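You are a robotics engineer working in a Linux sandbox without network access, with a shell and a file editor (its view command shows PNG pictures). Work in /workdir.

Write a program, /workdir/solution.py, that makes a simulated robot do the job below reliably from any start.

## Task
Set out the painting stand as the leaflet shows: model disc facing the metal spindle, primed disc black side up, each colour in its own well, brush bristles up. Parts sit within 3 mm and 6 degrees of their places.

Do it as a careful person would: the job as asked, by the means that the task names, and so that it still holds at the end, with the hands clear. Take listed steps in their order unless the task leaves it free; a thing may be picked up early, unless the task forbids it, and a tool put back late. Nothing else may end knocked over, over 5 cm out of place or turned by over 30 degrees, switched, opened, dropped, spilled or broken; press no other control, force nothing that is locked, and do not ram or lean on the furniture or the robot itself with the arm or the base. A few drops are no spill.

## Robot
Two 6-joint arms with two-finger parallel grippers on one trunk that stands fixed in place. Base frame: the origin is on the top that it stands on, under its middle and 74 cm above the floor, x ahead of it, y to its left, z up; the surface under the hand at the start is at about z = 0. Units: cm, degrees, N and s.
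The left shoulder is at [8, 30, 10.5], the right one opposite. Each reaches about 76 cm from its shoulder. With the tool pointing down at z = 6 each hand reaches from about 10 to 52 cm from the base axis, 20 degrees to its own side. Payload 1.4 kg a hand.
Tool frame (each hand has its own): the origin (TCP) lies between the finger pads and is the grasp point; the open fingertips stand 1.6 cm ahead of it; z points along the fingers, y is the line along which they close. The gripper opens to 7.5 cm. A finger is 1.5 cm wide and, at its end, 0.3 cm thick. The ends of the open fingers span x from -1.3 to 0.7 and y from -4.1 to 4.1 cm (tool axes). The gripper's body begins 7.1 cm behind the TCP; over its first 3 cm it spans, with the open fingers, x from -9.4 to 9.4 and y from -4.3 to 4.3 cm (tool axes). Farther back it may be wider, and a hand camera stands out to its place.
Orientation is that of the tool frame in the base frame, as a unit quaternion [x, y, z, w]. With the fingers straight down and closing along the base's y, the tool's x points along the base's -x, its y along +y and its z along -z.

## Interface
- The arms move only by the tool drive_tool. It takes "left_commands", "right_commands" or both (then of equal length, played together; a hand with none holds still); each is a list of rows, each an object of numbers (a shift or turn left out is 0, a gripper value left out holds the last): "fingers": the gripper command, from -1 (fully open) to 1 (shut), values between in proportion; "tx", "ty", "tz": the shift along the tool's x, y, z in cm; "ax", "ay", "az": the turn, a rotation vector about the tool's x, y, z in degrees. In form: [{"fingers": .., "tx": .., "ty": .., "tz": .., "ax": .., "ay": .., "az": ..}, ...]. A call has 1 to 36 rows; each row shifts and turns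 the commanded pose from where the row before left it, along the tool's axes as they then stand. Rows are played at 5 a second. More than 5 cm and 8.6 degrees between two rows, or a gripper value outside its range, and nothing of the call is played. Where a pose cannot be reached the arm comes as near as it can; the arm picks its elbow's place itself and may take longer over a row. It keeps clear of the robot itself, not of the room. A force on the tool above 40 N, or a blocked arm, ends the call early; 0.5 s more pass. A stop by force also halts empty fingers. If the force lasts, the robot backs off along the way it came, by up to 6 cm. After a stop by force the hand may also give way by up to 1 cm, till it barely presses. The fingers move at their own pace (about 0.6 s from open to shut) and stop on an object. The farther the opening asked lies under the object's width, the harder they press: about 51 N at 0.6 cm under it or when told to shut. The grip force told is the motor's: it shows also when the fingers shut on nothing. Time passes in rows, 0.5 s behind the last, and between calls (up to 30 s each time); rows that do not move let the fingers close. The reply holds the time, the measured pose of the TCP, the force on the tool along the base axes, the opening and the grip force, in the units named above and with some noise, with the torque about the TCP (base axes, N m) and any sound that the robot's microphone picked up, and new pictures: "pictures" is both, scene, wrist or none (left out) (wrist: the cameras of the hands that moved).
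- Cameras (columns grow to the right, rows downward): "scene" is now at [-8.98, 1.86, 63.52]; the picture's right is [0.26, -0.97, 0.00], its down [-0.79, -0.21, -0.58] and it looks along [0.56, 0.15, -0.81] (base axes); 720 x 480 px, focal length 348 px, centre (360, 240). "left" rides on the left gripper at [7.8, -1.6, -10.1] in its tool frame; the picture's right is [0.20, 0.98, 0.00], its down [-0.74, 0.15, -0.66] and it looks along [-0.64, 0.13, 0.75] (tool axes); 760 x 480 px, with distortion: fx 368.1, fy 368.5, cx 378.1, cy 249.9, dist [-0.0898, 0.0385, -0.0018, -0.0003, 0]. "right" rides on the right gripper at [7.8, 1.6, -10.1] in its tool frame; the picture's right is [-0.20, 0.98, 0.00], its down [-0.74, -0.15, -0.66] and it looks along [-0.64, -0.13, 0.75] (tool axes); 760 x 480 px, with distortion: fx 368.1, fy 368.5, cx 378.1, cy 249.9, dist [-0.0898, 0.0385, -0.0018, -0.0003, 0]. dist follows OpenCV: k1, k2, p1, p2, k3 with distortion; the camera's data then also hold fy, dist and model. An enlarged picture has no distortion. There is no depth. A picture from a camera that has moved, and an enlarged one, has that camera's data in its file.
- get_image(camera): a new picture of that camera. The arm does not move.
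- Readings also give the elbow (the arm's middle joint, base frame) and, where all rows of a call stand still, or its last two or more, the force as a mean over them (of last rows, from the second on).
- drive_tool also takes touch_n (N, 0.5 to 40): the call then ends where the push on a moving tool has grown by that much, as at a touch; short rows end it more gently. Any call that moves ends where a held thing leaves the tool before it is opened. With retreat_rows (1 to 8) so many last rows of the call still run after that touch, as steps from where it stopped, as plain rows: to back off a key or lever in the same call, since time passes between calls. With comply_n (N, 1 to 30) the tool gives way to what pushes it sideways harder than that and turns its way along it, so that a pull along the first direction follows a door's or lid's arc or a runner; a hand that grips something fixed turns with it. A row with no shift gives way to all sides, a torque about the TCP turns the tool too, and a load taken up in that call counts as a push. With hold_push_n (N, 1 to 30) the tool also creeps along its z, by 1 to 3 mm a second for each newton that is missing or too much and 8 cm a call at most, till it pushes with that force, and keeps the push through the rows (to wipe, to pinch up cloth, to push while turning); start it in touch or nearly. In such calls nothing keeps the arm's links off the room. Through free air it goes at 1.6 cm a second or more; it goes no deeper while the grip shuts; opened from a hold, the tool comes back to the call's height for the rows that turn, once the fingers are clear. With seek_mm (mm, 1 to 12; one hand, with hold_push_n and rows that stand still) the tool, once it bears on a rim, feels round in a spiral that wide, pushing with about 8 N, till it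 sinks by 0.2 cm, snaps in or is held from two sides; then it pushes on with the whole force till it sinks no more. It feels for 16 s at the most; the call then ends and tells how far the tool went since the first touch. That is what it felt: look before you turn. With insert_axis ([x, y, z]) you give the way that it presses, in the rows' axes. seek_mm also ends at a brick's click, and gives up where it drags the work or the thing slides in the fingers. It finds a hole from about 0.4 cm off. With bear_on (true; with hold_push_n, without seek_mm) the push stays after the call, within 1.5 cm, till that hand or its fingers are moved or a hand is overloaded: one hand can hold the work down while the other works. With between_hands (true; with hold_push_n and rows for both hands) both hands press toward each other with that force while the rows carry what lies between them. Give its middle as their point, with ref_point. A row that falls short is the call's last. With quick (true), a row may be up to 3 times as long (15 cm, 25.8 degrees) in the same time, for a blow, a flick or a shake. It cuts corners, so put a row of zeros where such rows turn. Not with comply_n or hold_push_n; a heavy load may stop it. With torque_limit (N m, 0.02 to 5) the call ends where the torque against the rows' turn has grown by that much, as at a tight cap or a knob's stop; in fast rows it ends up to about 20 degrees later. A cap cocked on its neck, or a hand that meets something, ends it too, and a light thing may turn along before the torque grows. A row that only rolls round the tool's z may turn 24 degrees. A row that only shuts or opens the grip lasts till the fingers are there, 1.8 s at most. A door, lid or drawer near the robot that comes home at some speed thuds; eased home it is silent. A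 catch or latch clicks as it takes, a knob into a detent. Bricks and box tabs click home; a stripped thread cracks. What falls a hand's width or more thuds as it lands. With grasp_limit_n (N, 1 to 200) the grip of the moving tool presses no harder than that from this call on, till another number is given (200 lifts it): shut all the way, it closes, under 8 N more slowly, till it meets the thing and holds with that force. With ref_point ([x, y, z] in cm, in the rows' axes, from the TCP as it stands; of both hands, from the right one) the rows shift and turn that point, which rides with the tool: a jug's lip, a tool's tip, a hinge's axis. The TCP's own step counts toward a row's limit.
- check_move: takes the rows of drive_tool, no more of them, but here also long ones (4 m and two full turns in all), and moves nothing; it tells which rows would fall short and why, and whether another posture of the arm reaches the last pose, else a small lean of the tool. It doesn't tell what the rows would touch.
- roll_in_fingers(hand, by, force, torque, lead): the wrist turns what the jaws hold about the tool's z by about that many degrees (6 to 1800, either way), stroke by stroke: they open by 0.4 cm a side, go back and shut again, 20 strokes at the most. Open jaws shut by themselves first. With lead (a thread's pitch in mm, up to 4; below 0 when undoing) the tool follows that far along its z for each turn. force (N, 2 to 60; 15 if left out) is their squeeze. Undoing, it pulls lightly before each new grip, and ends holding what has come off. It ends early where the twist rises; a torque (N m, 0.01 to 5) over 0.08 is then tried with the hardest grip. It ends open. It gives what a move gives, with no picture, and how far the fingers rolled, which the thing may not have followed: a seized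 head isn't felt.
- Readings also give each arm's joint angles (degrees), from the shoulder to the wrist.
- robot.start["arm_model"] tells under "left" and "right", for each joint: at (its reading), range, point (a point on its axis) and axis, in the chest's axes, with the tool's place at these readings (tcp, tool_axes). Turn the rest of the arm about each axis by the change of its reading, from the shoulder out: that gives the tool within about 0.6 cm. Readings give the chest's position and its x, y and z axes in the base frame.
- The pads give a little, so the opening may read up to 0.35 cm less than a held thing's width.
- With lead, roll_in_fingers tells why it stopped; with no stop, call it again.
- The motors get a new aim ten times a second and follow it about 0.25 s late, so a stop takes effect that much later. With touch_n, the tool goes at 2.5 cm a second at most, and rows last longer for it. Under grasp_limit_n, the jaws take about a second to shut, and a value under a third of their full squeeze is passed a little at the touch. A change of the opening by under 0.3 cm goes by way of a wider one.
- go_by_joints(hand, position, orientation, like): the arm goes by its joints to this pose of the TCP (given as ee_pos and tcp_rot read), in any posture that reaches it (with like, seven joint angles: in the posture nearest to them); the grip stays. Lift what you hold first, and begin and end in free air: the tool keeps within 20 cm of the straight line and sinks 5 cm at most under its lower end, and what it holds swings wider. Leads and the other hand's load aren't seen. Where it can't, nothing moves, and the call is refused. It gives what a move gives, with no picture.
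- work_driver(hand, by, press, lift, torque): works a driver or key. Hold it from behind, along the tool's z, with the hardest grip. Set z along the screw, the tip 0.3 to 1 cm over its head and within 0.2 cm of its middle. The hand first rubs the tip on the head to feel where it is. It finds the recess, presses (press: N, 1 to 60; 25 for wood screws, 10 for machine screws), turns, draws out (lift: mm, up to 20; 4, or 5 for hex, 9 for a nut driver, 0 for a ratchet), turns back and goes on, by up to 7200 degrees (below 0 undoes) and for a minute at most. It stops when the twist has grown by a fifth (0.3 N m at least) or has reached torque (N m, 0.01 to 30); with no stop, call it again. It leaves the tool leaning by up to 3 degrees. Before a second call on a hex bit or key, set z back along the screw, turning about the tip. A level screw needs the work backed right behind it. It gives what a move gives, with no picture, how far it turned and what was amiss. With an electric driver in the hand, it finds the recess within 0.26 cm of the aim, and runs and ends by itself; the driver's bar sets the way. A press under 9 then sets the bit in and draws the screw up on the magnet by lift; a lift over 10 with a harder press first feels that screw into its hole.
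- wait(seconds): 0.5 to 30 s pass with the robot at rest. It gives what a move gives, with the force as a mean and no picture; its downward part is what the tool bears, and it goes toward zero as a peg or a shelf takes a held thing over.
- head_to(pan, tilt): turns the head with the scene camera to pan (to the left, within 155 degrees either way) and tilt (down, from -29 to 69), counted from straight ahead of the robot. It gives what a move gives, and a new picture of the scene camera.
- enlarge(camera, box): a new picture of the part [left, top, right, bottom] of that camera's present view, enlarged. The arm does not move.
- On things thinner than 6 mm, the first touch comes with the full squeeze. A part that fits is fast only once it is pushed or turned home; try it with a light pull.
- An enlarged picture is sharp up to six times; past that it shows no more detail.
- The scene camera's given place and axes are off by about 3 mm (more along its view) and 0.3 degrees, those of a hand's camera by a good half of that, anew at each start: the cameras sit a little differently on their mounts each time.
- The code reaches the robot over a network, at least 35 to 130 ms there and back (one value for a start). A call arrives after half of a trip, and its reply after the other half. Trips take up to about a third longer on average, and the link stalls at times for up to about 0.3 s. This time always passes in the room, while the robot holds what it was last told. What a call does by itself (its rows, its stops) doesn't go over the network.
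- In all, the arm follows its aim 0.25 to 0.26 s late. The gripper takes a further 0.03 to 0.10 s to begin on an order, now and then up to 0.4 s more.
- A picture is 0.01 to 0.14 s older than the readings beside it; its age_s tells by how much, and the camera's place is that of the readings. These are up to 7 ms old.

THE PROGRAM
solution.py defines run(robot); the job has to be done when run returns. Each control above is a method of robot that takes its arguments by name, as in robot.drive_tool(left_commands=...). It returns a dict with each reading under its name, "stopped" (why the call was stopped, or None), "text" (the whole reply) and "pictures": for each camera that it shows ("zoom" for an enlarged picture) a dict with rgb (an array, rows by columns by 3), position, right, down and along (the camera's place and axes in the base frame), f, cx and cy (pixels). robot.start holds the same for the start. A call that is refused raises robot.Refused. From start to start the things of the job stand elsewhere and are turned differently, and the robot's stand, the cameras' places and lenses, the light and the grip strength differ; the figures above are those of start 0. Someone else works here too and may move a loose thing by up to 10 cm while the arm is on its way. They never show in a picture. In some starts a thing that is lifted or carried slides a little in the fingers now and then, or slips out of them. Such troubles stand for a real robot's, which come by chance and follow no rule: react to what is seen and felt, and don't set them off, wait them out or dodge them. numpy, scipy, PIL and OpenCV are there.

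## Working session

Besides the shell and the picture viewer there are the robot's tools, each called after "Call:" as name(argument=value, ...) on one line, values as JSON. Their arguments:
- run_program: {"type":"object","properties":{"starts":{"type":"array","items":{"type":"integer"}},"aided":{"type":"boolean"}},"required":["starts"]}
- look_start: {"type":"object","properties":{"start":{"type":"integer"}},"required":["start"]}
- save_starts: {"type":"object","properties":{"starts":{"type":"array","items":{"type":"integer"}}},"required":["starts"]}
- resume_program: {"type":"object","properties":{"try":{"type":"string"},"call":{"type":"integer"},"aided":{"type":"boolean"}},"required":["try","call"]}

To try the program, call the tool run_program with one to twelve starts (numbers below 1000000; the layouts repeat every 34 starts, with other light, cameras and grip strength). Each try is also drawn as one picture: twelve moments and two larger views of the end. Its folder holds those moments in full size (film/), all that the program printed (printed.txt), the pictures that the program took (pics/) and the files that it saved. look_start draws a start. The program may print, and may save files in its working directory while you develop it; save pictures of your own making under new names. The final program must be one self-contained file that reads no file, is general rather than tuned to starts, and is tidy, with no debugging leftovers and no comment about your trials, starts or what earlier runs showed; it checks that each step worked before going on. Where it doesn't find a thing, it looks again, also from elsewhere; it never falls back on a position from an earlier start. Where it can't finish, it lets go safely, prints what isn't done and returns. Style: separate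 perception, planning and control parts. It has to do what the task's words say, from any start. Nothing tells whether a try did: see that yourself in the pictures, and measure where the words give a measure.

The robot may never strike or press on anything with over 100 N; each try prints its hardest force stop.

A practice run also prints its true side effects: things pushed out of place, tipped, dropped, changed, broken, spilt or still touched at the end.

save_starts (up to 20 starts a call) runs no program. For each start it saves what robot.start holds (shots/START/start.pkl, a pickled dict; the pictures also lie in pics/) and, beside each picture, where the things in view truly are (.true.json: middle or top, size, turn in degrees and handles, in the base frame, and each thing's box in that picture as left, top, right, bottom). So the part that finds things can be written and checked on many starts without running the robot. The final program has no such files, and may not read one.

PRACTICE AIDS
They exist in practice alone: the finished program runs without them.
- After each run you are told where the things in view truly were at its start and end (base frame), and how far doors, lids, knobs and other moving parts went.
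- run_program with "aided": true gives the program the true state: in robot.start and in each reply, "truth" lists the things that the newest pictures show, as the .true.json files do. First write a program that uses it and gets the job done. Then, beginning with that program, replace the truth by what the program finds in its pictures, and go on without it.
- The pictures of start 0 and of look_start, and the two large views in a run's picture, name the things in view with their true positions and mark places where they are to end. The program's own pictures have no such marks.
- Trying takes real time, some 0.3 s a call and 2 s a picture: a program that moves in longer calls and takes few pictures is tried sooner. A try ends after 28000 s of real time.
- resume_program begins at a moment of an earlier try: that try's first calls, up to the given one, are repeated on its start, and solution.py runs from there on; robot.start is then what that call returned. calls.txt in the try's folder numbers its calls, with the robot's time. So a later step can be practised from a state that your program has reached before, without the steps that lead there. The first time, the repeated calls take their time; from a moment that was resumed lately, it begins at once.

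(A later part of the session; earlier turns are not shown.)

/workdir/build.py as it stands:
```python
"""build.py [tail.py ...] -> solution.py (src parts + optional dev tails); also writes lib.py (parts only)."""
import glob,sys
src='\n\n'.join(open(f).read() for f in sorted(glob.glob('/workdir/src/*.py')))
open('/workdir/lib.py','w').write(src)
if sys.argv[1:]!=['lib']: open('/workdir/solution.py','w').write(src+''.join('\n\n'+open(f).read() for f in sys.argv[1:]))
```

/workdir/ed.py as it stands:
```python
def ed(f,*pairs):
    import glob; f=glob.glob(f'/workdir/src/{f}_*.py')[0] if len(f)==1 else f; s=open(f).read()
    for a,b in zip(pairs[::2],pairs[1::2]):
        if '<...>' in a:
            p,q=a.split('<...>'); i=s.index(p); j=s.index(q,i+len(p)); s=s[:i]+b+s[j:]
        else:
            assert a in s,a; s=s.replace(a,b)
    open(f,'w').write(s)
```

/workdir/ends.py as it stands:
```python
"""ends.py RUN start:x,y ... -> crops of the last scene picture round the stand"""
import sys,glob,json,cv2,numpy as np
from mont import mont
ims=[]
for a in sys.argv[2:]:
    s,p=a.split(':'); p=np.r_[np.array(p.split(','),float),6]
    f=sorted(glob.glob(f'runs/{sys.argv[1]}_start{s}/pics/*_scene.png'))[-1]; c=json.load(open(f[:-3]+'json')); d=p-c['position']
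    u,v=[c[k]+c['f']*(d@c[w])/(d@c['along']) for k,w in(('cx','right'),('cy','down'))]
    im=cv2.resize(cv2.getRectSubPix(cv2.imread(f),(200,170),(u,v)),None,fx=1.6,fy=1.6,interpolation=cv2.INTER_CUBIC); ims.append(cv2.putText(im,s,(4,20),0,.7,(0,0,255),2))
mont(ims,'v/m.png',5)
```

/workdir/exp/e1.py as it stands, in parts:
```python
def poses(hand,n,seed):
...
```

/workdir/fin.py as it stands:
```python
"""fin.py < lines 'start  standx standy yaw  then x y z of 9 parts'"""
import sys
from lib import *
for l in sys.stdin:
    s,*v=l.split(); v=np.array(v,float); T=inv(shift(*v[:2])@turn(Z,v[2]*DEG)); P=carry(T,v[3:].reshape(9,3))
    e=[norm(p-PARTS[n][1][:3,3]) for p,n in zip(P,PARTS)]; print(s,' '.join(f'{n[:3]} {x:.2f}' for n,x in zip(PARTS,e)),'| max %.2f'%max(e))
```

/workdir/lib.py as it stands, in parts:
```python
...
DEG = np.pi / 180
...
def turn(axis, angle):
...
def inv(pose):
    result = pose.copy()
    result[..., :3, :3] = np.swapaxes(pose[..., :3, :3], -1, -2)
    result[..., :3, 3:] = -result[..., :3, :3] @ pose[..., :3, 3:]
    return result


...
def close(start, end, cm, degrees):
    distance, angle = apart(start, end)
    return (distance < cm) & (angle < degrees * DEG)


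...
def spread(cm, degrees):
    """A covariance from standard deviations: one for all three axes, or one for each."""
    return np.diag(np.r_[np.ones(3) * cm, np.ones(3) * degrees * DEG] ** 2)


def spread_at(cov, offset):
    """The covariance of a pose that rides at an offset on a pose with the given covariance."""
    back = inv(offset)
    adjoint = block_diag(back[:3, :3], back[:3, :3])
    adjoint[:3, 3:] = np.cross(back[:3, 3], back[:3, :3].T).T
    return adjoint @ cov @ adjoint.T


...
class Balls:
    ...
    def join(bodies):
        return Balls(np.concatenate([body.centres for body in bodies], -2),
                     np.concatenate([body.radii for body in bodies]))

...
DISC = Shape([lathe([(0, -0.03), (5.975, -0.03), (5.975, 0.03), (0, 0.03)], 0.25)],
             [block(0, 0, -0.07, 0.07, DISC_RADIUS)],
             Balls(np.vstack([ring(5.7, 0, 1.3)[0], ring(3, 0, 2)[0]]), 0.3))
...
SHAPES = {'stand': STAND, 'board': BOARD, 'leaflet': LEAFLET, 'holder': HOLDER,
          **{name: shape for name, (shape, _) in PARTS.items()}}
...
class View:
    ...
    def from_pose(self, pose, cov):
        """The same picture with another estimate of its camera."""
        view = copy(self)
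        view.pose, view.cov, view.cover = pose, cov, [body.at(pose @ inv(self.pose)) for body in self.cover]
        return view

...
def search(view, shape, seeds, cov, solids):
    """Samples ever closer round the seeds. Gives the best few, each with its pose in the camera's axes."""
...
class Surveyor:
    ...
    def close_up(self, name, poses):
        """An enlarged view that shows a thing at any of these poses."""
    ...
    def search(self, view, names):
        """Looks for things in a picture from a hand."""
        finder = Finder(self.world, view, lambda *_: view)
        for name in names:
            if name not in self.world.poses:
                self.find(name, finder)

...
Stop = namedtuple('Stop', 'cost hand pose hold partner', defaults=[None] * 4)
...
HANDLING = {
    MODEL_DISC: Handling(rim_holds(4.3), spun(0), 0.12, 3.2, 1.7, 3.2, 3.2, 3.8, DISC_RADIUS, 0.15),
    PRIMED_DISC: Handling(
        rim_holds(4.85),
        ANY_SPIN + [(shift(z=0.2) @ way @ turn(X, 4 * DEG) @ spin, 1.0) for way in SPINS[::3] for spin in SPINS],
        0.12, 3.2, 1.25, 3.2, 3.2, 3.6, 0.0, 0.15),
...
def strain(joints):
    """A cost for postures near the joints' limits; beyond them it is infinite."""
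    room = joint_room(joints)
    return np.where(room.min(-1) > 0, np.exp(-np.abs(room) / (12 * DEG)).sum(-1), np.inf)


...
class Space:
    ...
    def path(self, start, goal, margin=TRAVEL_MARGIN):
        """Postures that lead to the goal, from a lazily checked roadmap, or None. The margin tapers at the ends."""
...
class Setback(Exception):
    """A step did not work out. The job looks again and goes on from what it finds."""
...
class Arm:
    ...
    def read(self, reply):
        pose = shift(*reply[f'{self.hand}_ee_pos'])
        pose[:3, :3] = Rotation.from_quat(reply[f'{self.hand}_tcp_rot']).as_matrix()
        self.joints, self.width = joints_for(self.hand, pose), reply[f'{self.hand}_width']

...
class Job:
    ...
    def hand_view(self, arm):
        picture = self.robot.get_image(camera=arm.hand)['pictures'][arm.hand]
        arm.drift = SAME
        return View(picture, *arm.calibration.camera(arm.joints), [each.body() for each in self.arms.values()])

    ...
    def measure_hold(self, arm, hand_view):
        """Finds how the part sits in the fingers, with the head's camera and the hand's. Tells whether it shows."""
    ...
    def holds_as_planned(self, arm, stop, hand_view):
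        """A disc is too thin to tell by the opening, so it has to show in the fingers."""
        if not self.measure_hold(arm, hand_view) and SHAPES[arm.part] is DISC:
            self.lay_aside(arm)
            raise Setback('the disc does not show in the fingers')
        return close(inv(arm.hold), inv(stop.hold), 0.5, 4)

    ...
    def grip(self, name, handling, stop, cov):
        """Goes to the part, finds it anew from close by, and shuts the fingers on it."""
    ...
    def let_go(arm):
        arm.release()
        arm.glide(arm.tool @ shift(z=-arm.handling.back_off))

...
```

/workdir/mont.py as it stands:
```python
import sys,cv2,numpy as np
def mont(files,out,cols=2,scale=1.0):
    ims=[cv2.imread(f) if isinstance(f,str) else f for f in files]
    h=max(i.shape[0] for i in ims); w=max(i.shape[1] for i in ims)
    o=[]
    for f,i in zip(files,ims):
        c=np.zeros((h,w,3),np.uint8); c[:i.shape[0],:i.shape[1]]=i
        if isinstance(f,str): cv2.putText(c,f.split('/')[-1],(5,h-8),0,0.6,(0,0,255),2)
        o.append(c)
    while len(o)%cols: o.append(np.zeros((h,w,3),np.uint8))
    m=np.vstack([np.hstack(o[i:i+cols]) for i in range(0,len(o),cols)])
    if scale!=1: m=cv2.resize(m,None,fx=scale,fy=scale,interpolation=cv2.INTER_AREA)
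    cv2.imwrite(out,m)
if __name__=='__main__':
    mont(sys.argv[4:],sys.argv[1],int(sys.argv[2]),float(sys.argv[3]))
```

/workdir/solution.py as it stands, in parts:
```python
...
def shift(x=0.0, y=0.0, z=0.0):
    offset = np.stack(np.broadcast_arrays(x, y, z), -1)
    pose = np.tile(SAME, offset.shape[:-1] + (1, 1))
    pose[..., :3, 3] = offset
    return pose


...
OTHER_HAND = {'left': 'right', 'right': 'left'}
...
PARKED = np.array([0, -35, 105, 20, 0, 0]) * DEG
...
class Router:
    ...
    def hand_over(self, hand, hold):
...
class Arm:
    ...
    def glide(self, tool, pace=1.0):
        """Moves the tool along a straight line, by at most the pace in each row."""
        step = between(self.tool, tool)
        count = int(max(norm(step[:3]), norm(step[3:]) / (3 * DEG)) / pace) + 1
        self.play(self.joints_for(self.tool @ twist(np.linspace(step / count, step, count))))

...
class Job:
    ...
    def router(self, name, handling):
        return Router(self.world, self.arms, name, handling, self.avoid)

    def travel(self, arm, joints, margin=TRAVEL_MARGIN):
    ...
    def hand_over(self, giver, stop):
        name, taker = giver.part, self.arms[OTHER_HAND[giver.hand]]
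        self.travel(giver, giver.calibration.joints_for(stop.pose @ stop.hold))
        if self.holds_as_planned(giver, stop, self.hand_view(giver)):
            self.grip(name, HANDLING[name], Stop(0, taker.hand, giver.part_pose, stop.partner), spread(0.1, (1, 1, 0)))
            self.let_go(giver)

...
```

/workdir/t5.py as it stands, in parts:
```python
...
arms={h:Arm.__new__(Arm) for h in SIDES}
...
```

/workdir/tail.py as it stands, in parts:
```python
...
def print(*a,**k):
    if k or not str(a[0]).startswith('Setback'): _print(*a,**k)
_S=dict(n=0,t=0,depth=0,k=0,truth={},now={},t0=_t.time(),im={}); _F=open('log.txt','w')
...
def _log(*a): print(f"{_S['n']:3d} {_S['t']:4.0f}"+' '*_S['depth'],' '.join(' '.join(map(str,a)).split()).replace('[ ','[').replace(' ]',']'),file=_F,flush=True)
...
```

```bash
cd /workdir && export OMP_NUM_THREADS=1 && python3 fin.py <<'EOF'
360 22.3 -16.0 -90 29.8 -7.7 6.9 19.6 -8.2 8.6 28.7 -21.9 3.7 28.7 -28.4 3.7 22.2 -21.8 3.7 22.2 -28.3 3.7 15.9 -21.9 3.7 15.9 -28.5 3.7 26.8 -16.4 9.4
340 27.2 15.2 -93 34.9 23.1 6.9 24.8 23.2 8.6 33.3 9.2 3.7 33.0 2.5 3.7 26.8 9.5 3.7 26.6 2.9 3.7 20.6 9.7 3.7 20.2 3.2 3.7 31.7 14.6 9.4
342 31.7 15.9 -86 38.5 24.9 6.9 28.4 23.6 8.6 38.5 10.5 3.7 38.9 3.9 3.7 32.1 10.2 3.7 32.5 3.6 3.7 25.8 9.8 3.7 26.1 3.2 3.7 36.2 15.8 9.4
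344 31.9 20.8 -83 38.3 30.0 6.9 28.2 28.3 8.6 39.1 15.9 3.7 39.9 9.4 3.7 32.6 15.1 3.7 33.5 8.5 3.7 26.4 14.3 3.7 27.2 7.6 3.7 36.5 21.0 9.4
348 32.3 14.0 -90 39.7 22.3 6.9 29.6 21.8 8.6 38.7 8.3 3.7 38.8 1.5 3.7 32.3 8.2 3.7 32.2 1.6 3.7 25.9 8.2 3.7 26.0 1.6 3.7 36.8 13.6 9.4
349 32.0 12.6 -87 39.0 21.3 6.9 28.9 20.2 8.6 38.7 7.1 3.7 39.1 0.4 3.7 32.3 6.8 3.7 32.7 0.2 3.7 26.0 6.4 3.7 26.3 -0.1 3.7 36.6 12.4 9.4
351 25.5 19.4 -89 32.9 27.9 6.9 22.6 27.1 8.6 32.0 13.7 3.7 32.0 7.1 3.7 25.5 13.6 3.7 25.6 7.0 3.7 19.2 13.6 3.7 19.2 6.9 3.7 30.1 19.0 9.4
355 27.3 9.0 -90 34.6 17.4 6.9 24.5 16.8 8.6 33.7 3.2 3.7 33.7 -3.4 3.7 27.3 3.2 3.7 27.3 -3.3 3.7 20.9 3.2 3.7 21.0 -3.5 3.7 31.8 8.6 9.4
357 32.1 15.7 -90 39.4 24.1 6.9 29.3 23.5 8.6 38.5 9.9 3.7 38.5 3.4 3.7 32.0 10.0 3.7 32.1 3.3 3.7 25.6 9.9 3.7 25.8 3.3 3.7 36.6 15.4 9.4
362 32.1 25.2 -82 38.3 34.4 6.9 28.3 32.5 8.6 39.3 20.4 3.7 40.3 13.9 3.7 32.9 19.5 3.7 33.9 13.0 3.7 26.6 18.5 3.7 27.7 12.0 3.7 36.7 25.4 9.4
EOF
python3 ends.py 030 360:22.3,-16 340:27.2,15.2 342:31.7,15.9 344:31.9,20.8 348:32.3,14 349:32,12.6 351:25.5,19.4 355:27.3,9 357:32.1,15.7 362:32.1,25.2 && cp v/m.png v/ends030.png; ls runs/030_start360/pics | grep -E "(left|right|scene).png" | tail -92 | tr '\n' ' ' | sed 's/.png//g;s/_scene/s/g;s/_right/r/g;s/_left/l/g'
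```

```text
360 mod 0.14 pri 0.11 whi 0.10 blu 0.03 gre 0.10 vio 0.14 red 0.10 yel 0.10 bru 0.05 | max 0.14
340 mod 0.16 pri 0.08 whi 0.13 blu 0.07 gre 0.14 vio 0.10 red 0.11 yel 0.07 bru 0.07 | max 0.16
342 mod 0.10 pri 0.13 whi 0.07 blu 0.10 gre 0.09 vio 0.10 red 0.16 yel 0.14 bru 0.05 | max 0.16
344 mod 0.09 pri 0.12 whi 0.16 blu 0.19 gre 0.06 vio 0.09 red 0.15 yel 0.18 bru 0.11 | max 0.19
348 mod 0.10 pri 0.11 whi 0.10 blu 0.14 gre 0.03 vio 0.10 red 0.03 yel 0.10 bru 0.05 | max 0.14
349 mod 0.09 pri 0.12 whi 0.05 blu 0.17 gre 0.03 vio 0.06 red 0.12 yel 0.05 bru 0.11 | max 0.17
351 mod 0.15 pri 0.08 whi 0.03 blu 0.12 gre 0.11 vio 0.12 red 0.11 yel 0.12 bru 0.13 | max 0.15
355 mod 0.10 pri 0.05 whi 0.03 blu 0.03 gre 0.03 vio 0.10 red 0.03 yel 0.14 bru 0.05 | max 0.14
357 mod 0.10 pri 0.05 whi 0.03 blu 0.10 gre 0.14 vio 0.03 red 0.10 yel 0.10 bru 0.11 | max 0.14
362 mod 0.15 pri 0.08 whi 0.08 blu 0.17 gre 0.05 vio 0.11 red 0.08 yel 0.22 bru 0.11 | max 0.22
231r 246s 248s 251r 259r 263r 275s 278s 281r 287r 291r 303s 306s 309r 315r 319r 331s 333s 337r 341s 346r 350s 356r 360s 364r 370r 375r 389s 391s 394r 400r 405s 416s 420r 422s 426r 428s 432r 434s 438r 440s 444r 446s 454r 462r 466r 470l 473r 477l 480r 484l 486r 491l 493r 497l 499r 504l 506r 510l 512r 517l 519r 523l 525r 530l 532r 536l 538r 543l 545r 549l 551r 556l 558r 562l 564r 568l 581s 588r 599s 602s 605l 617s 625l 634l 637l 641r 652r 664s 668s 673r 686s 
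```

View /workdir/runs/030_start360/film.png

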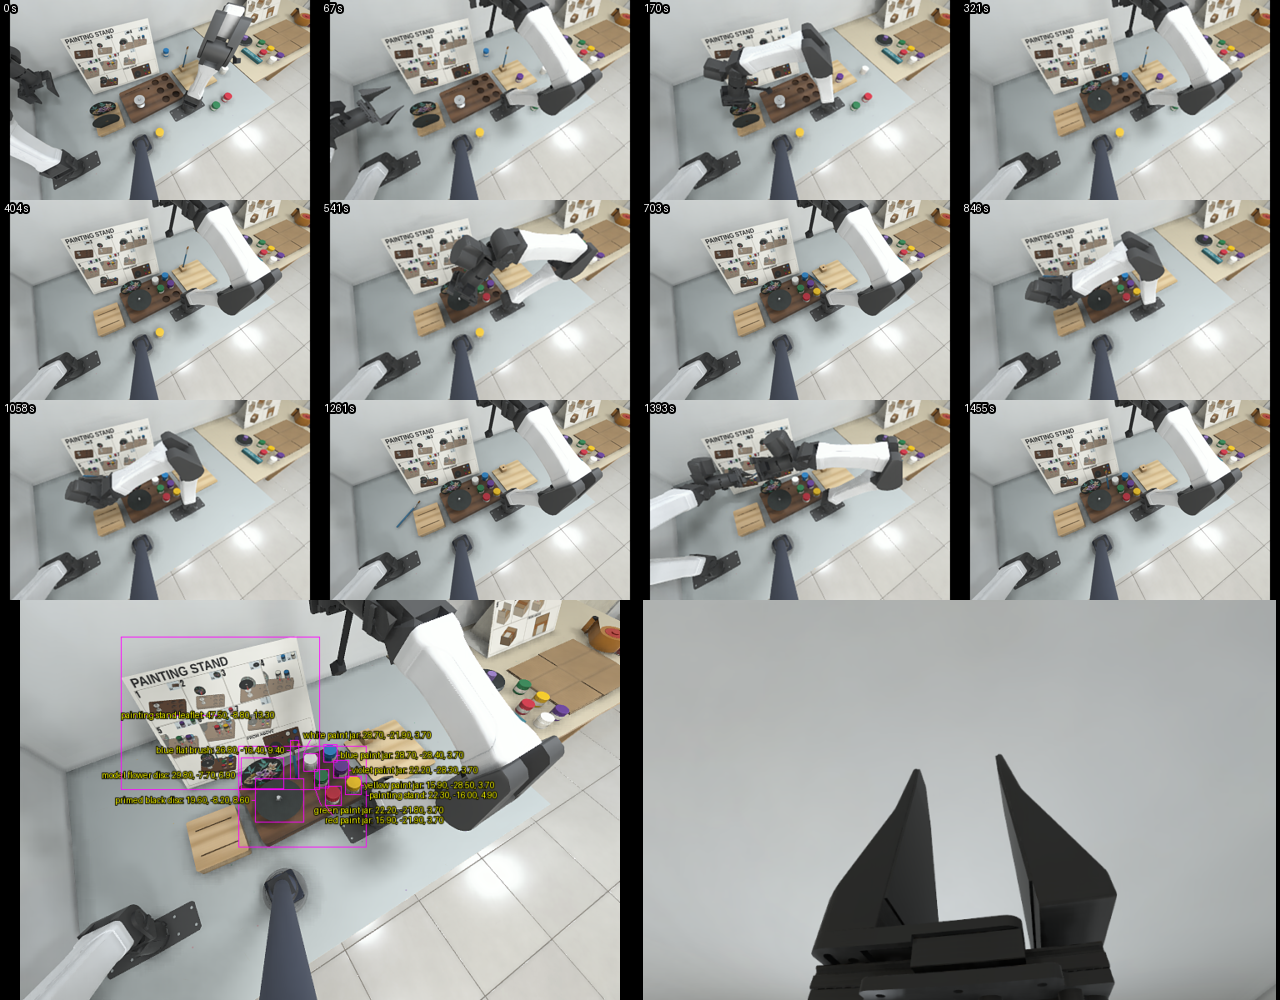

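```bash
cd /workdir && P=runs/030_start360/pics && python3 mont.py v/m360.png 4 0.45 $P/426_right.png $P/454_right.png $P/466_right.png $P/467_zoom.png $P/470_left.png $P/484_left.png $P/530_left.png $P/568_left.png; ls -la v/m360.png
```

```text
-rw-r--r-- 1 agent agent 884641 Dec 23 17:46 v/m360.png
```

View /workdir/v/ends030.png

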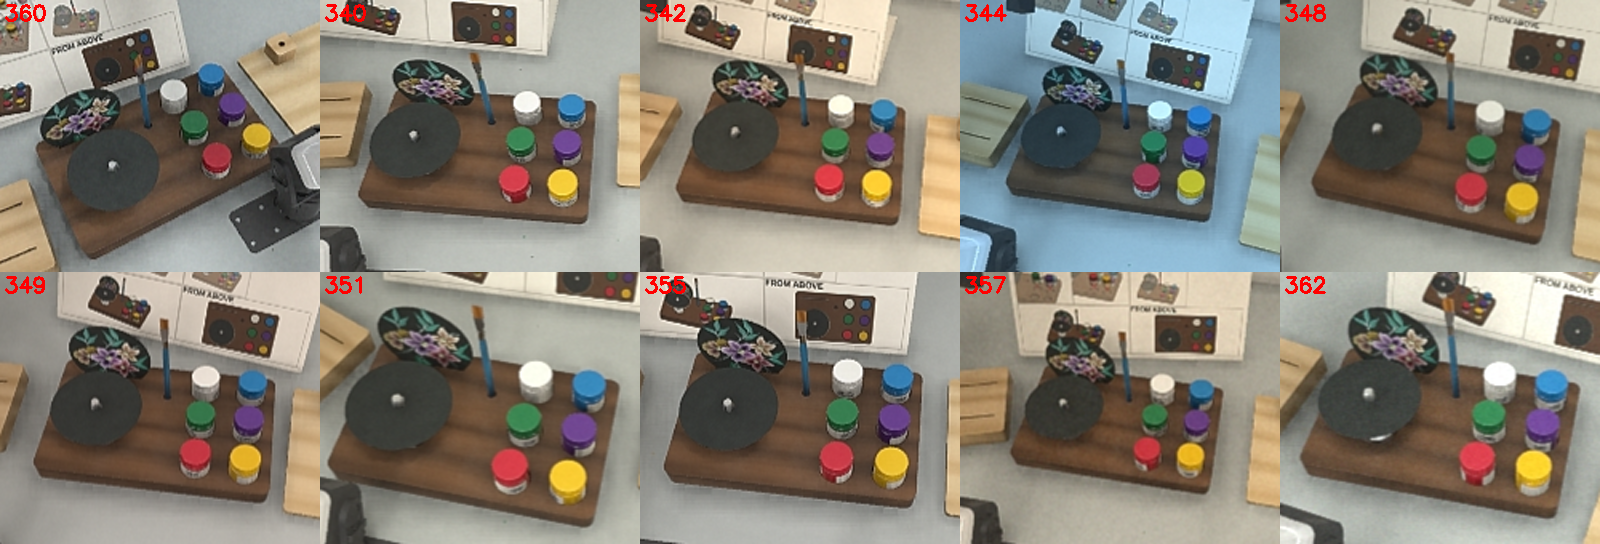

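View /workdir/v/m360.png

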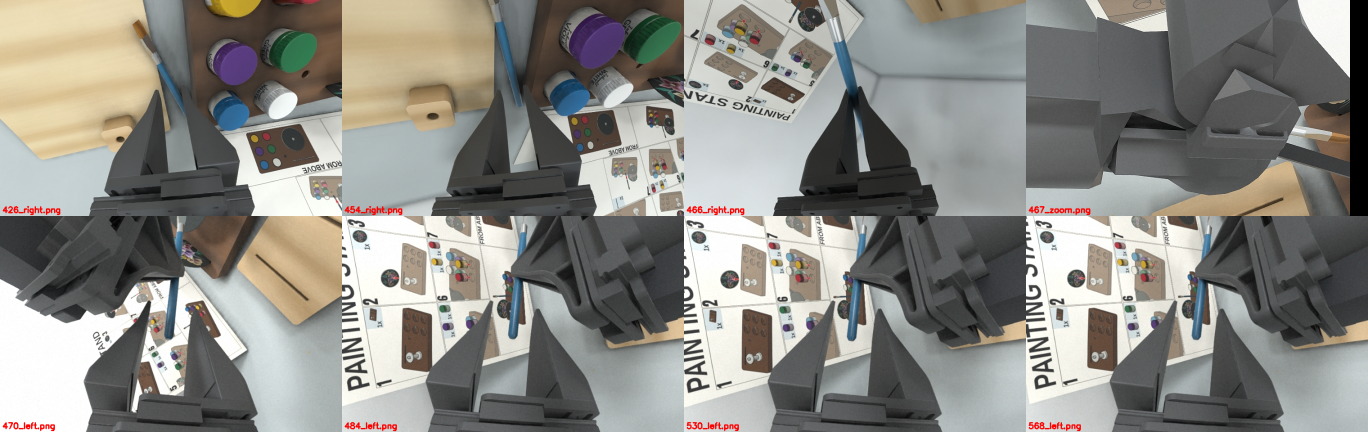

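```bash
cd /workdir && export OMP_NUM_THREADS=1 && cat > /tmp/e.py <<'EOF'
import sys; sys.path.insert(0,'/workdir')
from ed import ed
ed('f',
'''        offering = np.maximum(strain(joints), strain(giving)) + 0.04 * poses[:, Z, 3]
''',
'''        offering = np.maximum(strain(joints), strain(giving)) + 0.04 * poses[:, Z, 3]
        offering += sum(close(refuted, poses, 8, 40) for refuted in self.world.refuted)
''')
ed('g',
'''class DeadEnd(Setback):''',
'''class Unseen(Setback):
    """A hand's camera does not show a part where it should be."""


class DeadEnd(Setback):''')
ed('h',
'''    def measure_hold(self, arm, hand_view):
        """Finds how the part sits in the fingers, with the head's camera and the hand's. Tells whether it shows."""
''',
'''    def measure_hold(self, arm, hand_view, onlooker=None):
        """Finds how the part sits in the fingers, with the hand's camera and with the head's or an onlooking
        hand's. Tells whether it shows."""
''',
'''        head_view = self.surveyor.close_up(name, [arm.part_pose])
        head_view = head_view.from_pose(head_view.pose, spread_at(spread(0.08, 0.2), inv(tool) @ head_view.pose))
''',
'''        outside = self.hand_view(onlooker) if onlooker else self.surveyor.close_up(name, [arm.part_pose])
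        outside.cov = outside.cov + spread_at(spread(0.08, 0.2), inv(tool) @ outside.pose)
''',
'permutations((hand_view, head_view))','permutations((hand_view, outside))',
'if view is head_view:','if view is outside:',
'''            raise Setback(f'the {name} is not where it was')''','''            raise Unseen(f'the {name} is not where it was')''',
'''        if self.holds_as_planned(giver, stop, self.hand_view(giver)):
            self.grip(name, HANDLING[name], Stop(0, taker.hand, giver.part_pose, stop.partner), spread(0.1, (1, 1, 0)))
            self.let_go(giver)
''',
'''        if not self.holds_as_planned(giver, stop, self.hand_view(giver)):
            return
        try:
            self.grip(name, HANDLING[name], Stop(0, taker.hand, giver.part_pose, stop.partner), spread(0.1, (1, 1, 0)))
        except Unseen:
            self.measure_hold(giver, self.hand_view(giver), taker)
            raise
        self.let_go(giver)
''')
EOF
python3 /tmp/e.py && cat > ho.py <<'EOF'
_ohp=Job.holds_as_planned; _spoilt=set()
def _hp(s,arm,stop,view):
    r=_ohp(s,arm,stop,view)
    if r and stop.partner is not None and arm.part not in _spoilt and SHAPES[arm.part] is not DISC:
        _spoilt.add(arm.part); sg=1 if _S['n']%2 else -1
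        arm.hold=arm.hold@turn(Y,sg*(8 if arm.part=='brush' else 10)*DEG); _log('SPOIL',arm.part,sg)
    return r
Job.holds_as_planned=_hp
EOF
python3 build.py tail.py ho.py && python3 -c "
import ast;ast.parse(open('solution.py').read());import lib;print('ok')"; awk 'length>120' lib.py | wc -l; grep -n "head_view" lib.py; python3 - <<'EOF'
import glob,collections
H=collections.defaultdict(set)
for f in glob.glob('/workdir/runs/02[2458]_start*/log.txt')+glob.glob('/workdir/runs/01[49]_start*/log.txt'):
    n=None; L=int(f.split('start')[1].split('/')[0])%34
    for l in open(f):
        w=l.split()
        if len(w)>3 and w[2]=='pick_up': n=w[3]
        if len(w)>2 and w[2]=='hand_over': H[L].add(n[:3])
print({k:' '.join(sorted(v)) for k,v in sorted(H.items())})
EOF
```

```text
ok
0
{0: 'pri', 1: 'pri', 2: 'pri', 3: 'red', 4: 'pri', 5: 'pri', 7: 'pri', 8: 'pri', 9: 'pri', 10: 'pri', 11: 'pri', 12: 'pri', 13: 'pri whi', 15: 'pri', 16: 'pri', 17: 'pri', 18: 'pri', 22: 'pri', 25: 'mod', 26: 'pri', 28: 'pri', 30: 'pri', 32: 'blu'}
```

```bash
cd /workdir && export OMP_NUM_THREADS=1 && cat >> ho.py <<'EOF'
_oco=Job.carry_on; _first={}
def _co(s,arm):
    if arm.part=='brush' and _first.setdefault('h',arm.hand)==arm.hand and _first.get('n',0)<5:
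        _first['n']=_first.get('n',0)+1; s.travel(s.arms[OTHER_HAND[arm.hand]],PARKED)
        stop=s.router(arm.part,arm.handling).hand_over(arm.hand,arm.hold)
        if stop.cost<np.inf: return s.hand_over(arm,stop)
    _oco(s,arm)
Job.carry_on=_co
EOF
python3 build.py tail.py ho.py && python3 -c "
import ast;ast.parse(open('solution.py').read());print('ok')" && python3 t5.py 3
```

```text
ok
3 mo 2R pr 5L wh 3R bl 3R gr 2R vi 2R re 18Rh ye 2R br 2R 14s
```

Call:
run_program(starts=[377,387,406,382], aided=true)

```text
start 377: the program ran to its end; ended at 573 s after 323 calls; force stops 0; side effects: none; picture: runs/031_start377/film.png
truly, at the start (base frame, cm): painting stand middle [27.5, -1.7, 4.9], turned -179.0 degrees; model flower disc middle [34.8, 21.1, 7.0], turned -98.0 degrees; primed black disc middle [27.9, 22.1, 7.0], turned -98.0 degrees; white paint jar middle [44.9, -38.4, 2.7], turned 5.0 degrees; blue paint jar middle [58.7, -31.8, 2.3], turned 38.0 degrees; green paint jar middle [42.2, -45.0, 3.2], turned 53.0 degrees; violet paint jar middle [15.3, -45.8, 2.3], turned 171.0 degrees; red paint jar middle [35.4, -21.8, 2.0], turned 176.0 degrees; yellow paint jar middle [35.9, -45.9, 3.2], turned -99.0 degrees; blue flat brush middle [40.6, -32.3, 9.8], turned -90.0 degrees; twin disc holder middle [31.1, 21.6, 1.6], turned -98.0 degrees; paint jar board middle [32.6, -36.5, 1.8], turned -90.0 degrees; brush box middle [27.0, -82.3, 1.0], turned 1.0 degrees; painting stand leaflet middle [61.6, 0.1, 13.3], turned -86.0 degrees; red tub middle [24.6, -89.7, 1.8], turned -87.0 degrees
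truly, at the end (base frame, cm): painting stand middle [27.5, -1.7, 4.9], turned -179.0 degrees; model flower disc middle [35.9, -8.9, 6.9], turned -179.0 degrees; primed black disc middle [35.3, 1.2, 8.6], turned 14.0 degrees; white paint jar middle [21.7, -8.1, 3.7], turned 48.0 degrees; blue paint jar middle [15.2, -8.2, 3.7], turned 109.0 degrees; green paint jar middle [21.7, -1.8, 3.7], turned 114.0 degrees; violet paint jar middle [15.1, -1.9, 3.7], turned -8.0 degrees; red paint jar middle [21.7, 4.6, 3.7], turned 61.0 degrees; yellow paint jar middle [15.0, 4.6, 3.7], turned 36.0 degrees; blue flat brush middle [27.2, -6.1, 9.4], turned 1.0 degrees; paint jar board middle [32.6, -36.5, 1.8], turned -90.0 degrees; twin disc holder middle [31.1, 21.6, 1.6], turned -98.0 degrees
The stand is set out.

start 387: the program ran to its end; ended at 771 s after 462 calls; force stops 0; side effects: none; picture: runs/031_start387/film.png
truly, at the start (base frame, cm): painting stand middle [32.5, 26.7, 4.9], turned -93.0 degrees; model flower disc middle [35.5, 52.8, 7.0], turned -92.0 degrees; primed black disc middle [28.5, 53.1, 7.0], turned -92.0 degrees; white paint jar middle [38.8, 6.9, 2.0], turned 0.0 degrees; blue paint jar middle [50.0, -7.2, 2.3], turned 155.0 degrees; green paint jar middle [23.2, 0.8, 3.2], turned -71.0 degrees; violet paint jar middle [10.7, 8.5, 2.3], turned -98.0 degrees; red paint jar middle [4.5, -10.3, 2.3], turned 89.0 degrees; yellow paint jar middle [39.6, -21.2, 2.0], turned -3.0 degrees; blue flat brush middle [40.3, -2.3, 9.9], turned -90.0 degrees; painting stand leaflet middle [61.8, 31.6, 13.3], turned -94.0 degrees; twin disc holder middle [31.7, 53.0, 1.6], turned -92.0 degrees; paint jar board middle [32.5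, -5.8, 1.8], turned -90.0 degrees; brush box middle [27.0, -52.3, 1.0], turned 1.0 degrees; red tub middle [24.6, -59.7, 1.8], turned -87.0 degrees
truly, at the end (base frame, cm): painting stand middle [32.5, 26.9, 4.9], turned -94.0 degrees; model flower disc middle [40.5, 35.0, 6.9], turned -94.0 degrees; primed black disc middle [30.2, 34.9, 8.6], turned 72.0 degrees; white paint jar middle [38.5, 20.6, 3.7], turned 170.0 degrees; blue paint jar middle [38.1, 14.1, 3.7], turned 162.0 degrees; green paint jar middle [32.1, 21.1, 3.7], turned -30.0 degrees; violet paint jar middle [31.6, 14.6, 3.7], turned 158.0 degrees; red paint jar middle [25.7, 21.6, 3.7], turned 100.0 degrees; yellow paint jar middle [25.3, 15.0, 3.7], turned 129.0 degrees; blue flat brush middle [37.0, 26.2, 9.4], turned -91.0 degrees; painting stand leaflet middle [61.8, 31.6, 13.3], turned -94.0 degrees
The stand is set out.

start 406: the program ran to its end; ended at 657 s after 397 calls; force stops 0; side effects: none; picture: runs/031_start406/film.png
truly, at the start (base frame, cm): painting stand middle [27.3, -12.1, 4.9], turned 179.0 degrees; model flower disc middle [34.2, 13.1, 7.0], turned -93.0 degrees; primed black disc middle [27.2, 13.4, 7.0], turned -93.0 degrees; white paint jar middle [32.9, -49.8, 3.2], turned -120.0 degrees; blue paint jar middle [41.3, -61.9, 2.0], turned -5.0 degrees; green paint jar middle [22.8, -36.3, 3.2], turned -29.0 degrees; violet paint jar middle [40.8, -36.1, 3.2], turned 159.0 degrees; red paint jar middle [31.0, -56.7, 3.2], turned -7.0 degrees; yellow paint jar middle [14.8, -53.7, 2.3], turned 93.0 degrees; blue flat brush middle [40.4, -42.9, 9.9], turned -90.0 degrees; twin disc holder middle [30.4, 13.3, 1.6], turned -93.0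 degrees; paint jar board middle [32.6, -46.5, 1.8], turned -90.0 degrees; brush box middle [27.0, -92.3, 1.0], turned 1.0 degrees; red tub middle [24.6, -99.7, 1.8], turned -87.0 degrees
truly, at the end (base frame, cm): painting stand middle [27.3, -12.1, 4.9], turned 179.0 degrees; model flower disc middle [35.5, -19.7, 6.9], turned 179.0 degrees; primed black disc middle [35.2, -9.4, 8.6], turned 59.0 degrees; white paint jar middle [21.4, -18.4, 3.7], turned 9.0 degrees; blue paint jar middle [14.7, -18.3, 3.7], turned -179.0 degrees; green paint jar middle [21.6, -12.0, 3.7], turned 10.0 degrees; violet paint jar middle [14.8, -11.9, 3.7], turned -143.0 degrees; red paint jar middle [21.6, -5.6, 3.7], turned 107.0 degrees; yellow paint jar middle [15.0, -5.5, 3.7], turned -113.0 degrees; blue flat brush middle [26.7, -16.6, 9.4], turned -1.0 degrees; painting stand leaflet middle [59.5, -18.8, 13.3], turned -82.0 degrees; twin disc holder middle [30.4, 13.3, 1.6], turned -93.0 degrees
The stand is set out.

start 382: the program ran to its end; ended at 610 s after 366 calls; force stops 0; side effects: none; picture: runs/031_start382/film.png
truly, at the start (base frame, cm): painting stand middle [32.3, 14.0, 4.9], turned -90.0 degrees; model flower disc middle [33.9, 43.7, 7.0], turned -86.0 degrees; primed black disc middle [26.9, 43.3, 7.0], turned -86.0 degrees; white paint jar middle [15.0, -5.3, 2.3], turned 76.0 degrees; blue paint jar middle [15.9, -23.0, 2.3], turned 95.0 degrees; green paint jar middle [54.2, -20.6, 2.3], turned -18.0 degrees; violet paint jar middle [39.0, -22.8, 3.2], turned 54.0 degrees; red paint jar middle [14.9, -15.8, 2.3], turned -178.0 degrees; yellow paint jar middle [32.8, -12.9, 3.2], turned -172.0 degrees; blue flat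 brush middle [40.4, -12.9, 9.9], turned -90.0 degrees; paint jar board middle [32.6, -16.5, 1.8], turned -90.0 degrees; twin disc holder middle [30.2, 43.5, 1.6], turned -86.0 degrees; painting stand leaflet middle [60.9, 12.2, 13.3], turned -90.0 degrees
truly, at the end (base frame, cm): painting stand middle [32.3, 14.0, 4.9], turned -90.0 degrees; model flower disc middle [39.7, 22.4, 6.9], turned -90.0 degrees; primed black disc middle [29.5, 21.9, 8.6], turned -30.0 degrees; white paint jar middle [38.7, 8.2, 3.7], turned 126.0 degrees; blue paint jar middle [38.7, 1.7, 3.7], turned 60.0 degrees; green paint jar middle [32.3, 8.3, 3.7], turned -13.0 degrees; violet paint jar middle [32.2, 1.7, 3.7], turned 64.0 degrees; red paint jar middle [25.9, 8.2, 3.7], turned -118.0 degrees; yellow paint jar middle [25.8, 1.6, 3.7], turned 53.0 degrees; blue flat brush middle [36.8, 13.6, 9.4], turned -90.0 degrees; twin disc holder middle [30.2, 43.5, 1.6], turned -86.0 degrees; painting stand leaflet middle [60.9, 12.2, 13.3], turned -90.0 degrees; paint jar board middle [32.6, -16.5, 1.8], turned -90.0 degrees
The stand is set out.
```

```bash
cd /workdir && python3 build.py; for s in 377 387 406 382; do echo "== $s"; grep -A60 SPOIL runs/031_start$s/log.txt | grep -E "SPOIL|SETBACK|measure_hold ->|grip ->|hand_over" | cut -c1-150 | head -9; grep -E "FINAL|CRASH" runs/031_start$s/log.txt | cut -c1-150; grep SETBACK runs/031_start$s/log.txt | cut -c1-80 | tr '\n' ';'; echo; done
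```

```text
== 377
229  410    SPOIL red 1
232  416     SETBACK the red is not where it was
234  416    measure_hold -> slid [-0.07 -0.01 0.03 0.04 9.97 -0.17] drift [0.04 -0.13 -0.15] TRUE-est [0.03 0.17 0.] tilt 43/43
235  422   hand_over 13.8 right [47.5 -3.25 25.87] handover
238  430    measure_hold -> slid [0.07 -0.01 0.02 0.01 0.48 0.46] drift [-0.05 -0. -0.04] TRUE-est [0.11 0.18 -0.08] tilt 75/75
244  441    grip -> width 3.88
323  572 FINAL mod 0.14/90 pri 0.08/0 whi 0.15/0 blu 0.12/0 gre 0.03/0 vio 0.03/0 red 0.11/0 yel 0.12/0 bru 0.12/0 spin 180.0
232  416     SETBACK the red is not where it was;
== 387
187  357    SPOIL white 1
190  365     SETBACK the white is not where it was
192  365    measure_hold -> slid [-0.03 -0. -0.01 -0.06 9.72 0.14] drift [-0.03 0.01 -0.02] TRUE-est [0.09 -0.23 -0.15] tilt 35/35
193  372   hand_over 11.6 left [44.94 8.16 31.24] handover
196  380    measure_hold -> slid [-0. 0.01 -0.01 -0.04 0.09 -0.11] drift [-0.08 -0.01 -0.05] TRUE-est [0.27 -0.12 -0.07] tilt 41/42
205  393    grip -> width 3.87
462  769 FINAL mod 0.24/90 pri 0.08/0 whi 0.08/0 blu 0.09/0 gre 0.03/0 vio 0.08/0 red 0.05/0 yel 0.06/0 bru 0.06/0 spin 3.0
154  296    SETBACK the right hand does not get to its aim;190  365     SETBACK the white is not where it was;
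== 406
149  298    SPOIL blue 1
152  306     SETBACK the blue is not where it was
154  306    measure_hold -> slid [-0.03 -0. 0.05 0.07 11.39 0.45] drift [-0.07 -0.14 -0.06] TRUE-est [0.22 0.06 -0.1] tilt 45/47
155  312   hand_over 10.0 right [37.24 12.95 19.74] handover
158  320    measure_hold -> slid [0.03 0. -0.03 -0.34 -0.7 -0.57] drift [-0.03 -0.05 -0.02] TRUE-est [0.13 0.07 -0.1] tilt 44/45
165  332    grip -> width 3.86
397  657 FINAL mod 0.09/90 pri 0.08/0 whi 0.03/0 blu 0.10/0 gre 0.10/0 vio 0.11/0 red 0.03/0 yel 0.04/0 bru 0.13/0 spin -180.0
152  306     SETBACK the blue is not where it was;
== 382
366  609 FINAL mod 0.00/90 pri 0.11/0 whi 0.03/0 blu 0.10/0 gre 0.10/0 vio 0.14/0 red 0.03/0 yel 0.10/0 bru 0.05/0 spin 0.0
```

```bash
cd /workdir && grep -B17 -A26 "does not get to" runs/031_start387/log.txt | grep -v " loc[0-9]" | cut -c1-140; grep -c hand_over runs/031_start*/log.txt
```

```text
139  275    glide -> [31.5 29.68 8.57] err [-0.12 0.02 0.84] 0.9 0.04 TRUE-est [-0.21 0.2 0.01] tilt 1/1
140  276    glide -> [30.94 30.06 10.17] err [-0.06 -0.03 -0.06] 0.3 0.04 TRUE-est [-0.01 0.07 -0.15] tilt 0/0
141  278    glide -> [30.94 30.06 8.57] err [-0.02 -0. 1.11] 1.6 0.04 TRUE-est [-0.04 0.05 -0.01] tilt 2/2
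142  279    glide -> [31.11 29.38 10.17] err [-0.05 0.09 0.02] 0.3 0.04 TRUE-est [-0.29 0.23 -0.13] tilt 1/0
143  281    glide -> [31.11 29.38 8.57] err [-0.1 0.09 1.07] 1.3 0.04 TRUE-est [-0.24 0.13 0.05] tilt 2/1
144  282    glide -> [31.45 30.01 10.17] err [-0.1 0.03 0.05] 0.3 0.04 TRUE-est [-0.19 0.16 -0.06] tilt 1/0
145  284    glide -> [31.45 30.01 8.57] err [-0.06 0.08 1.12] 1.3 0.04 TRUE-est [-0.23 0.11 0.01] tilt 2/1
146  285    glide -> [30.75 29.78 10.17] err [-0.06 -0. 0.04] 0.1 0.04 TRUE-est [-0.02 0.03 -0.14] tilt 0/0
147  287    glide -> [30.75 29.78 8.57] err [0.02 0.04 1.12] 1.3 0.04 TRUE-est [-0. 0.08 0.01] tilt 2/1
148  288    glide -> [31.45 29.47 10.17] err [-0.05 0.05 0.02] 0.1 0.04 TRUE-est [-0.24 0.18 -0.12] tilt 0/0
149  290    glide -> [31.45 29.47 8.57] err [-0.05 0.07 0.52] 0.4 0.04 TRUE-est [-0.24 0.16 -0.04] tilt 1/0
150  291    glide -> [31.13 30.19 10.17] err [0.03 -0.3 -0.74] 1.2 0.04 TRUE-est [0.02 -0.07 -0.18] tilt 1/1
151  292    glide -> [31.13 30.19 10.17] err [0.03 -0.27 -0.73] 1.3 0.04 TRUE-est [0.01 -0.11 -0.19] tilt 1/1
152  293     truth stand [32.5, 26.9, 4.9] -94.0 0
152  293    glide -> [31.13 30.19 10.17] err [0.05 -0.19 -0.54] 1.1 0.04 TRUE-est [0. -0.19 -0.17] tilt 1/1
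153  294    glide -> [31.13 30.19 10.17] err [-0.16 0.26 0.56] 0.7 0.04 TRUE-est [-0.01 -0.14 -0.19] tilt 1/1
154  296    glide -> [31.15 29.76 11.72] err [-0.09 0.27 0.73] 1.0 0.04 TRUE-est [-0.22 -0.03 -0.14] tilt 1/1
154  296    SETBACK the right hand does not get to its aim
154  296  carry_on
154  296   put_down 2.8 right [30.26 34.51 8.75]
155  298     follow -> right 1 [69 44 98 -49 14 94] lag [0.12 0.08 -0.47] 0.04
156  298    measure_hold 0.04
157  298    measure_hold -> slid [0.05 0.01 0.07 -0.22 0. -0.11] drift [0.01 -0.08 0.] TRUE-est [0.1 -0.09 -0.12] tilt 4/4
158  301    glide -> [28.67 29.87 11.26] err [0.02 0.03 0.12] 0.4 0.04 TRUE-est [0.21 -0.1 -0.02] tilt 4/4
159  302    glide -> [28.67 29.87 10.66] err [0.03 0.02 -0.15] 0.5 0.04 TRUE-est [0.1 -0.09 -0.01] tilt 4/4
160  303    glide -> [28.67 29.87 10.66] err [0.1 -0.02 -0.06] 0.2 0.04 TRUE-est [0.1 -0.03 -0.12] tilt 4/4
161  304    glide -> [28.67 29.87 10.66] err [-0.11 0.07 -0.08] 0.2 0.04 TRUE-est [0.11 -0.12 -0.11] tilt 4/4
162  305    glide -> [28.67 29.87 10.66] err [0.08 -0.01 -0.1] 0.2 0.04 TRUE-est [-0.09 -0.04 -0.08] tilt 4/4
163  306    glide -> [28.67 29.87 9.06] err [-0.05 -0.01 0.68] 0.9 0.04 TRUE-est [0.04 -0.05 -0.05] tilt 3/3
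164  308    glide -> [28.57 29.96 10.66] err [0.02 -0.05 -0.22] 0.2 0.04 TRUE-est [-0. -0.11 -0.18] tilt 4/4
165  309    glide -> [28.57 29.96 9.06] err [-0.02 0.03 0.37] 0.8 0.04 TRUE-est [0.14 -0.09 -0.03] tilt 3/3
runs/031_start377/log.txt:2
runs/031_start382/log.txt:1
runs/031_start387/log.txt:3
runs/031_start406/log.txt:2
```

```bash
cd /workdir && grep -B48 "does not get to" runs/031_start387/log.txt | grep " 8.57\]" | sed 's/.*err \[//;s/\].*//' | awk '{printf "%s ",$3}'; echo; cat > a46.py <<'EOF'
import glob,re,collections,numpy as np
D=collections.defaultdict(list); N=collections.defaultdict(list)
for f in sorted(glob.glob('/workdir/runs/02[2458]_start*/log.txt')+glob.glob('/workdir/runs/019_start*/log.txt')+glob.glob('/workdir/runs/03*_start*/log.txt')):
    n=None; prev=None; seq=[]
    for l in open(f):
        w=l.split()
        if len(w)>3 and w[2]=='pick_up': n={'model':'model','primed':'primed','brush':'brush'}.get(w[3],'jar')
        m=re.search(r'glide -> \[(.*?)\] err \[(.*?)\]',l)
        if m:
            a,e=(np.array(g.split(),float) for g in m.groups())
            if prev is not None and abs(prev[2]-a[2]-1.6)<.015 and abs(prev[:2]-a[:2]).max()<.015: D[n].append(e[2]); seq.append(e[2])
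            prev=a
        if 'THREAD' in l or 'SETBACK' in l:
            if seq: N[n].append(len(seq))
            if len(seq)>5: print(f[14:26],n,*seq)
            seq=[]
b=np.arange(-.2,1.5,.1); print('bins',*b.round(1))
for n,v in D.items(): print(n,np.histogram(v,b)[0],'dips per insertion',np.bincount(np.minimum(N[n],8))[1:])
EOF
python3 a46.py
```

```text
0.87 0.99 0.93 1.1 0.93 0.81 1.07 1. 1.06 1. 0.81 1.09 0.96 0.84 1.11 1.07 1.12 1.12 0.52 
019_start130 jar 1.23 1.34 1.21 1.34 1.24 1.26 1.34 1.3 1.29 1.33 0.39
019_start162 jar 0.93 0.89 0.88 1.13 0.86 0.98 1.01 0.8 1.04 0.98 0.85 1.11 0.23
022_start204 jar 1.12 1.12 1.14 1.17 1.12 1.16 1.17 1.14 1.13 1.12 1.14 1.12 1.11 1.16 1.13 1.14 1.14 1.13
022_start204 jar 1.13 1.15 1.16 1.17 1.11 1.13 1.15 1.15 1.12 1.15 1.14 1.14 1.14 1.14 1.16 1.13 1.13 1.15
022_start204 jar 1.14 1.14 1.16 1.14 1.18 1.14 1.15 1.15 1.14 1.14 1.12 1.14 1.14 1.13 1.15 1.16 1.14 1.13
022_start204 jar 1.15 1.13 1.16 1.11 1.14 1.15 1.12 1.12 1.14 1.15 1.12 1.15 1.16 1.13 1.12 1.14 1.17 1.14
022_start204 jar 1.13 1.14 1.16 1.13 1.15 1.18 1.14 1.15 1.14 1.16 1.14 1.16 1.15 1.16 1.14 1.13 1.14 1.16
022_start204 jar 1.14 1.16 1.13 1.14 1.12 1.15 1.16 1.19 1.15 1.17 1.17 1.14 1.18 1.18 1.15 1.16 1.14 1.17
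022_start204 jar 1.17 1.13 1.13 1.16 1.16 1.16 1.15 1.16 1.17 1.15 1.18 1.16 1.15 1.19 1.16 1.18 1.18 1.15
022_start204 jar 1.15 1.14 1.15 1.17 1.16 1.16 1.15 1.14 1.19 1.16 1.17 1.18 1.14 1.17 1.15 1.18 1.14 1.17
022_start204 jar 1.16 1.18 1.19 1.16 1.16 1.18 1.14 1.13 1.13 1.15 1.15 1.15 1.18 1.14 1.15 1.16 1.22 1.14
022_start204 jar 1.15 1.16 1.15 1.19 1.19 1.18 1.18 1.15 1.18 1.17 1.17 1.16 1.17 1.15 1.16 1.16 1.16 1.18
022_start204 jar 1.17 1.17 1.15 1.19 1.17 1.17 1.16 1.15 1.15 1.15 1.14 1.17 1.14 1.17 1.15 1.18 1.17 1.13
022_start204 jar 1.15 1.16 1.16 1.16 1.16 1.17 1.12 1.2 1.18 1.15 1.19 1.16 1.15 1.15 1.16 1.15 1.15 1.16
022_start204 jar 1.16 1.15 1.15 1.15 1.19 1.17 1.22 1.2 1.16 1.16 1.18 1.2 1.19 1.14 1.17 1.15 1.17 1.16
022_start204 jar 1.19 1.2 1.16 1.15 1.18 1.2 1.18 1.16 1.14 1.15 1.16 1.14 1.19 1.17 1.18 1.15 1.2 1.14
022_start204 jar 1.17 1.19 1.16 1.16 1.22 1.14 1.16 1.19 1.14 1.18 1.17 1.18 1.15 1.17 1.19 1.2 1.21 1.17
022_start204 jar 1.2 1.22 1.19 1.17 1.21 1.16 1.21 1.22 1.21 1.19 1.2 1.21 1.19 1.23 1.21 1.16 1.21 1.21
024_start211 primed 0.76 0.78 0.72 1.08 0.74 0.44 0.96 0.19
025_start221 primed 0.8 0.83 0.82 0.88 0.82 0.87 1.06 1.0 1.09 1.07 0.9 1.07 0.95 0.84 1.06 0.82 1.09 0.89
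025_start226 jar 0.7 0.67 0.73 0.96 0.74 0.92 0.96 -0.31
031_start387 primed 0.87 0.99 0.93 1.1 0.93 0.81 1.07 1.0 1.06 1.0 0.81 1.09 0.96 0.84 1.11 1.07 1.12 1.12 0.52
bins -0.2 -0.1 0.0 0.1 0.2 0.3 0.4 0.5 0.6 0.7 0.8 0.9 1.0 1.1 1.2 1.3 1.4
model [ 4 16 22  6  3  0  0  0  0  0  0  0  0  0  1  3] dips per insertion [46  5  1]
primed [ 0  6 25 10  4  5  4  2  3 12 15  9 12  4  0  0] dips per insertion [40  7  4  0  0  0  0  3]
jar [ 18  73 140  58  17   3   0   1   1   4  11  12   2 280  19   8] dips per insertion [300   1   6   1   1   0   0  19]
brush [ 4 13 21  7  1  2  0  0  0  0  0  1  2  1  0  0] dips per insertion [47  2  1]
```

```bash
cd /workdir && export OMP_NUM_THREADS=1 && cat > /tmp/e.py <<'EOF'
import sys; sys.path.insert(0,'/workdir')
from ed import ed
ed('h',
'''[Z, 3] < -0.72:
                return aim @ pose
''',
'''[Z, 3] < -0.62:
                return aim @ pose
            arm.glide(shift(z=0.4) @ aim @ mouth, 0.4)
''')
EOF
python3 /tmp/e.py && python3 build.py && python3 -c "
import ast;ast.parse(open('solution.py').read());import solution;print('ok')"; grep -c -E "_log|pickle|open\(" solution.py; awk 'length>120' solution.py | wc -l; cp solution.py solution_032.py; rm -rf src_v10; cp -r src src_v10; diff solution_029.py solution.py | grep -c '^[<>]'
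```

```text
ok
0
0
32
```

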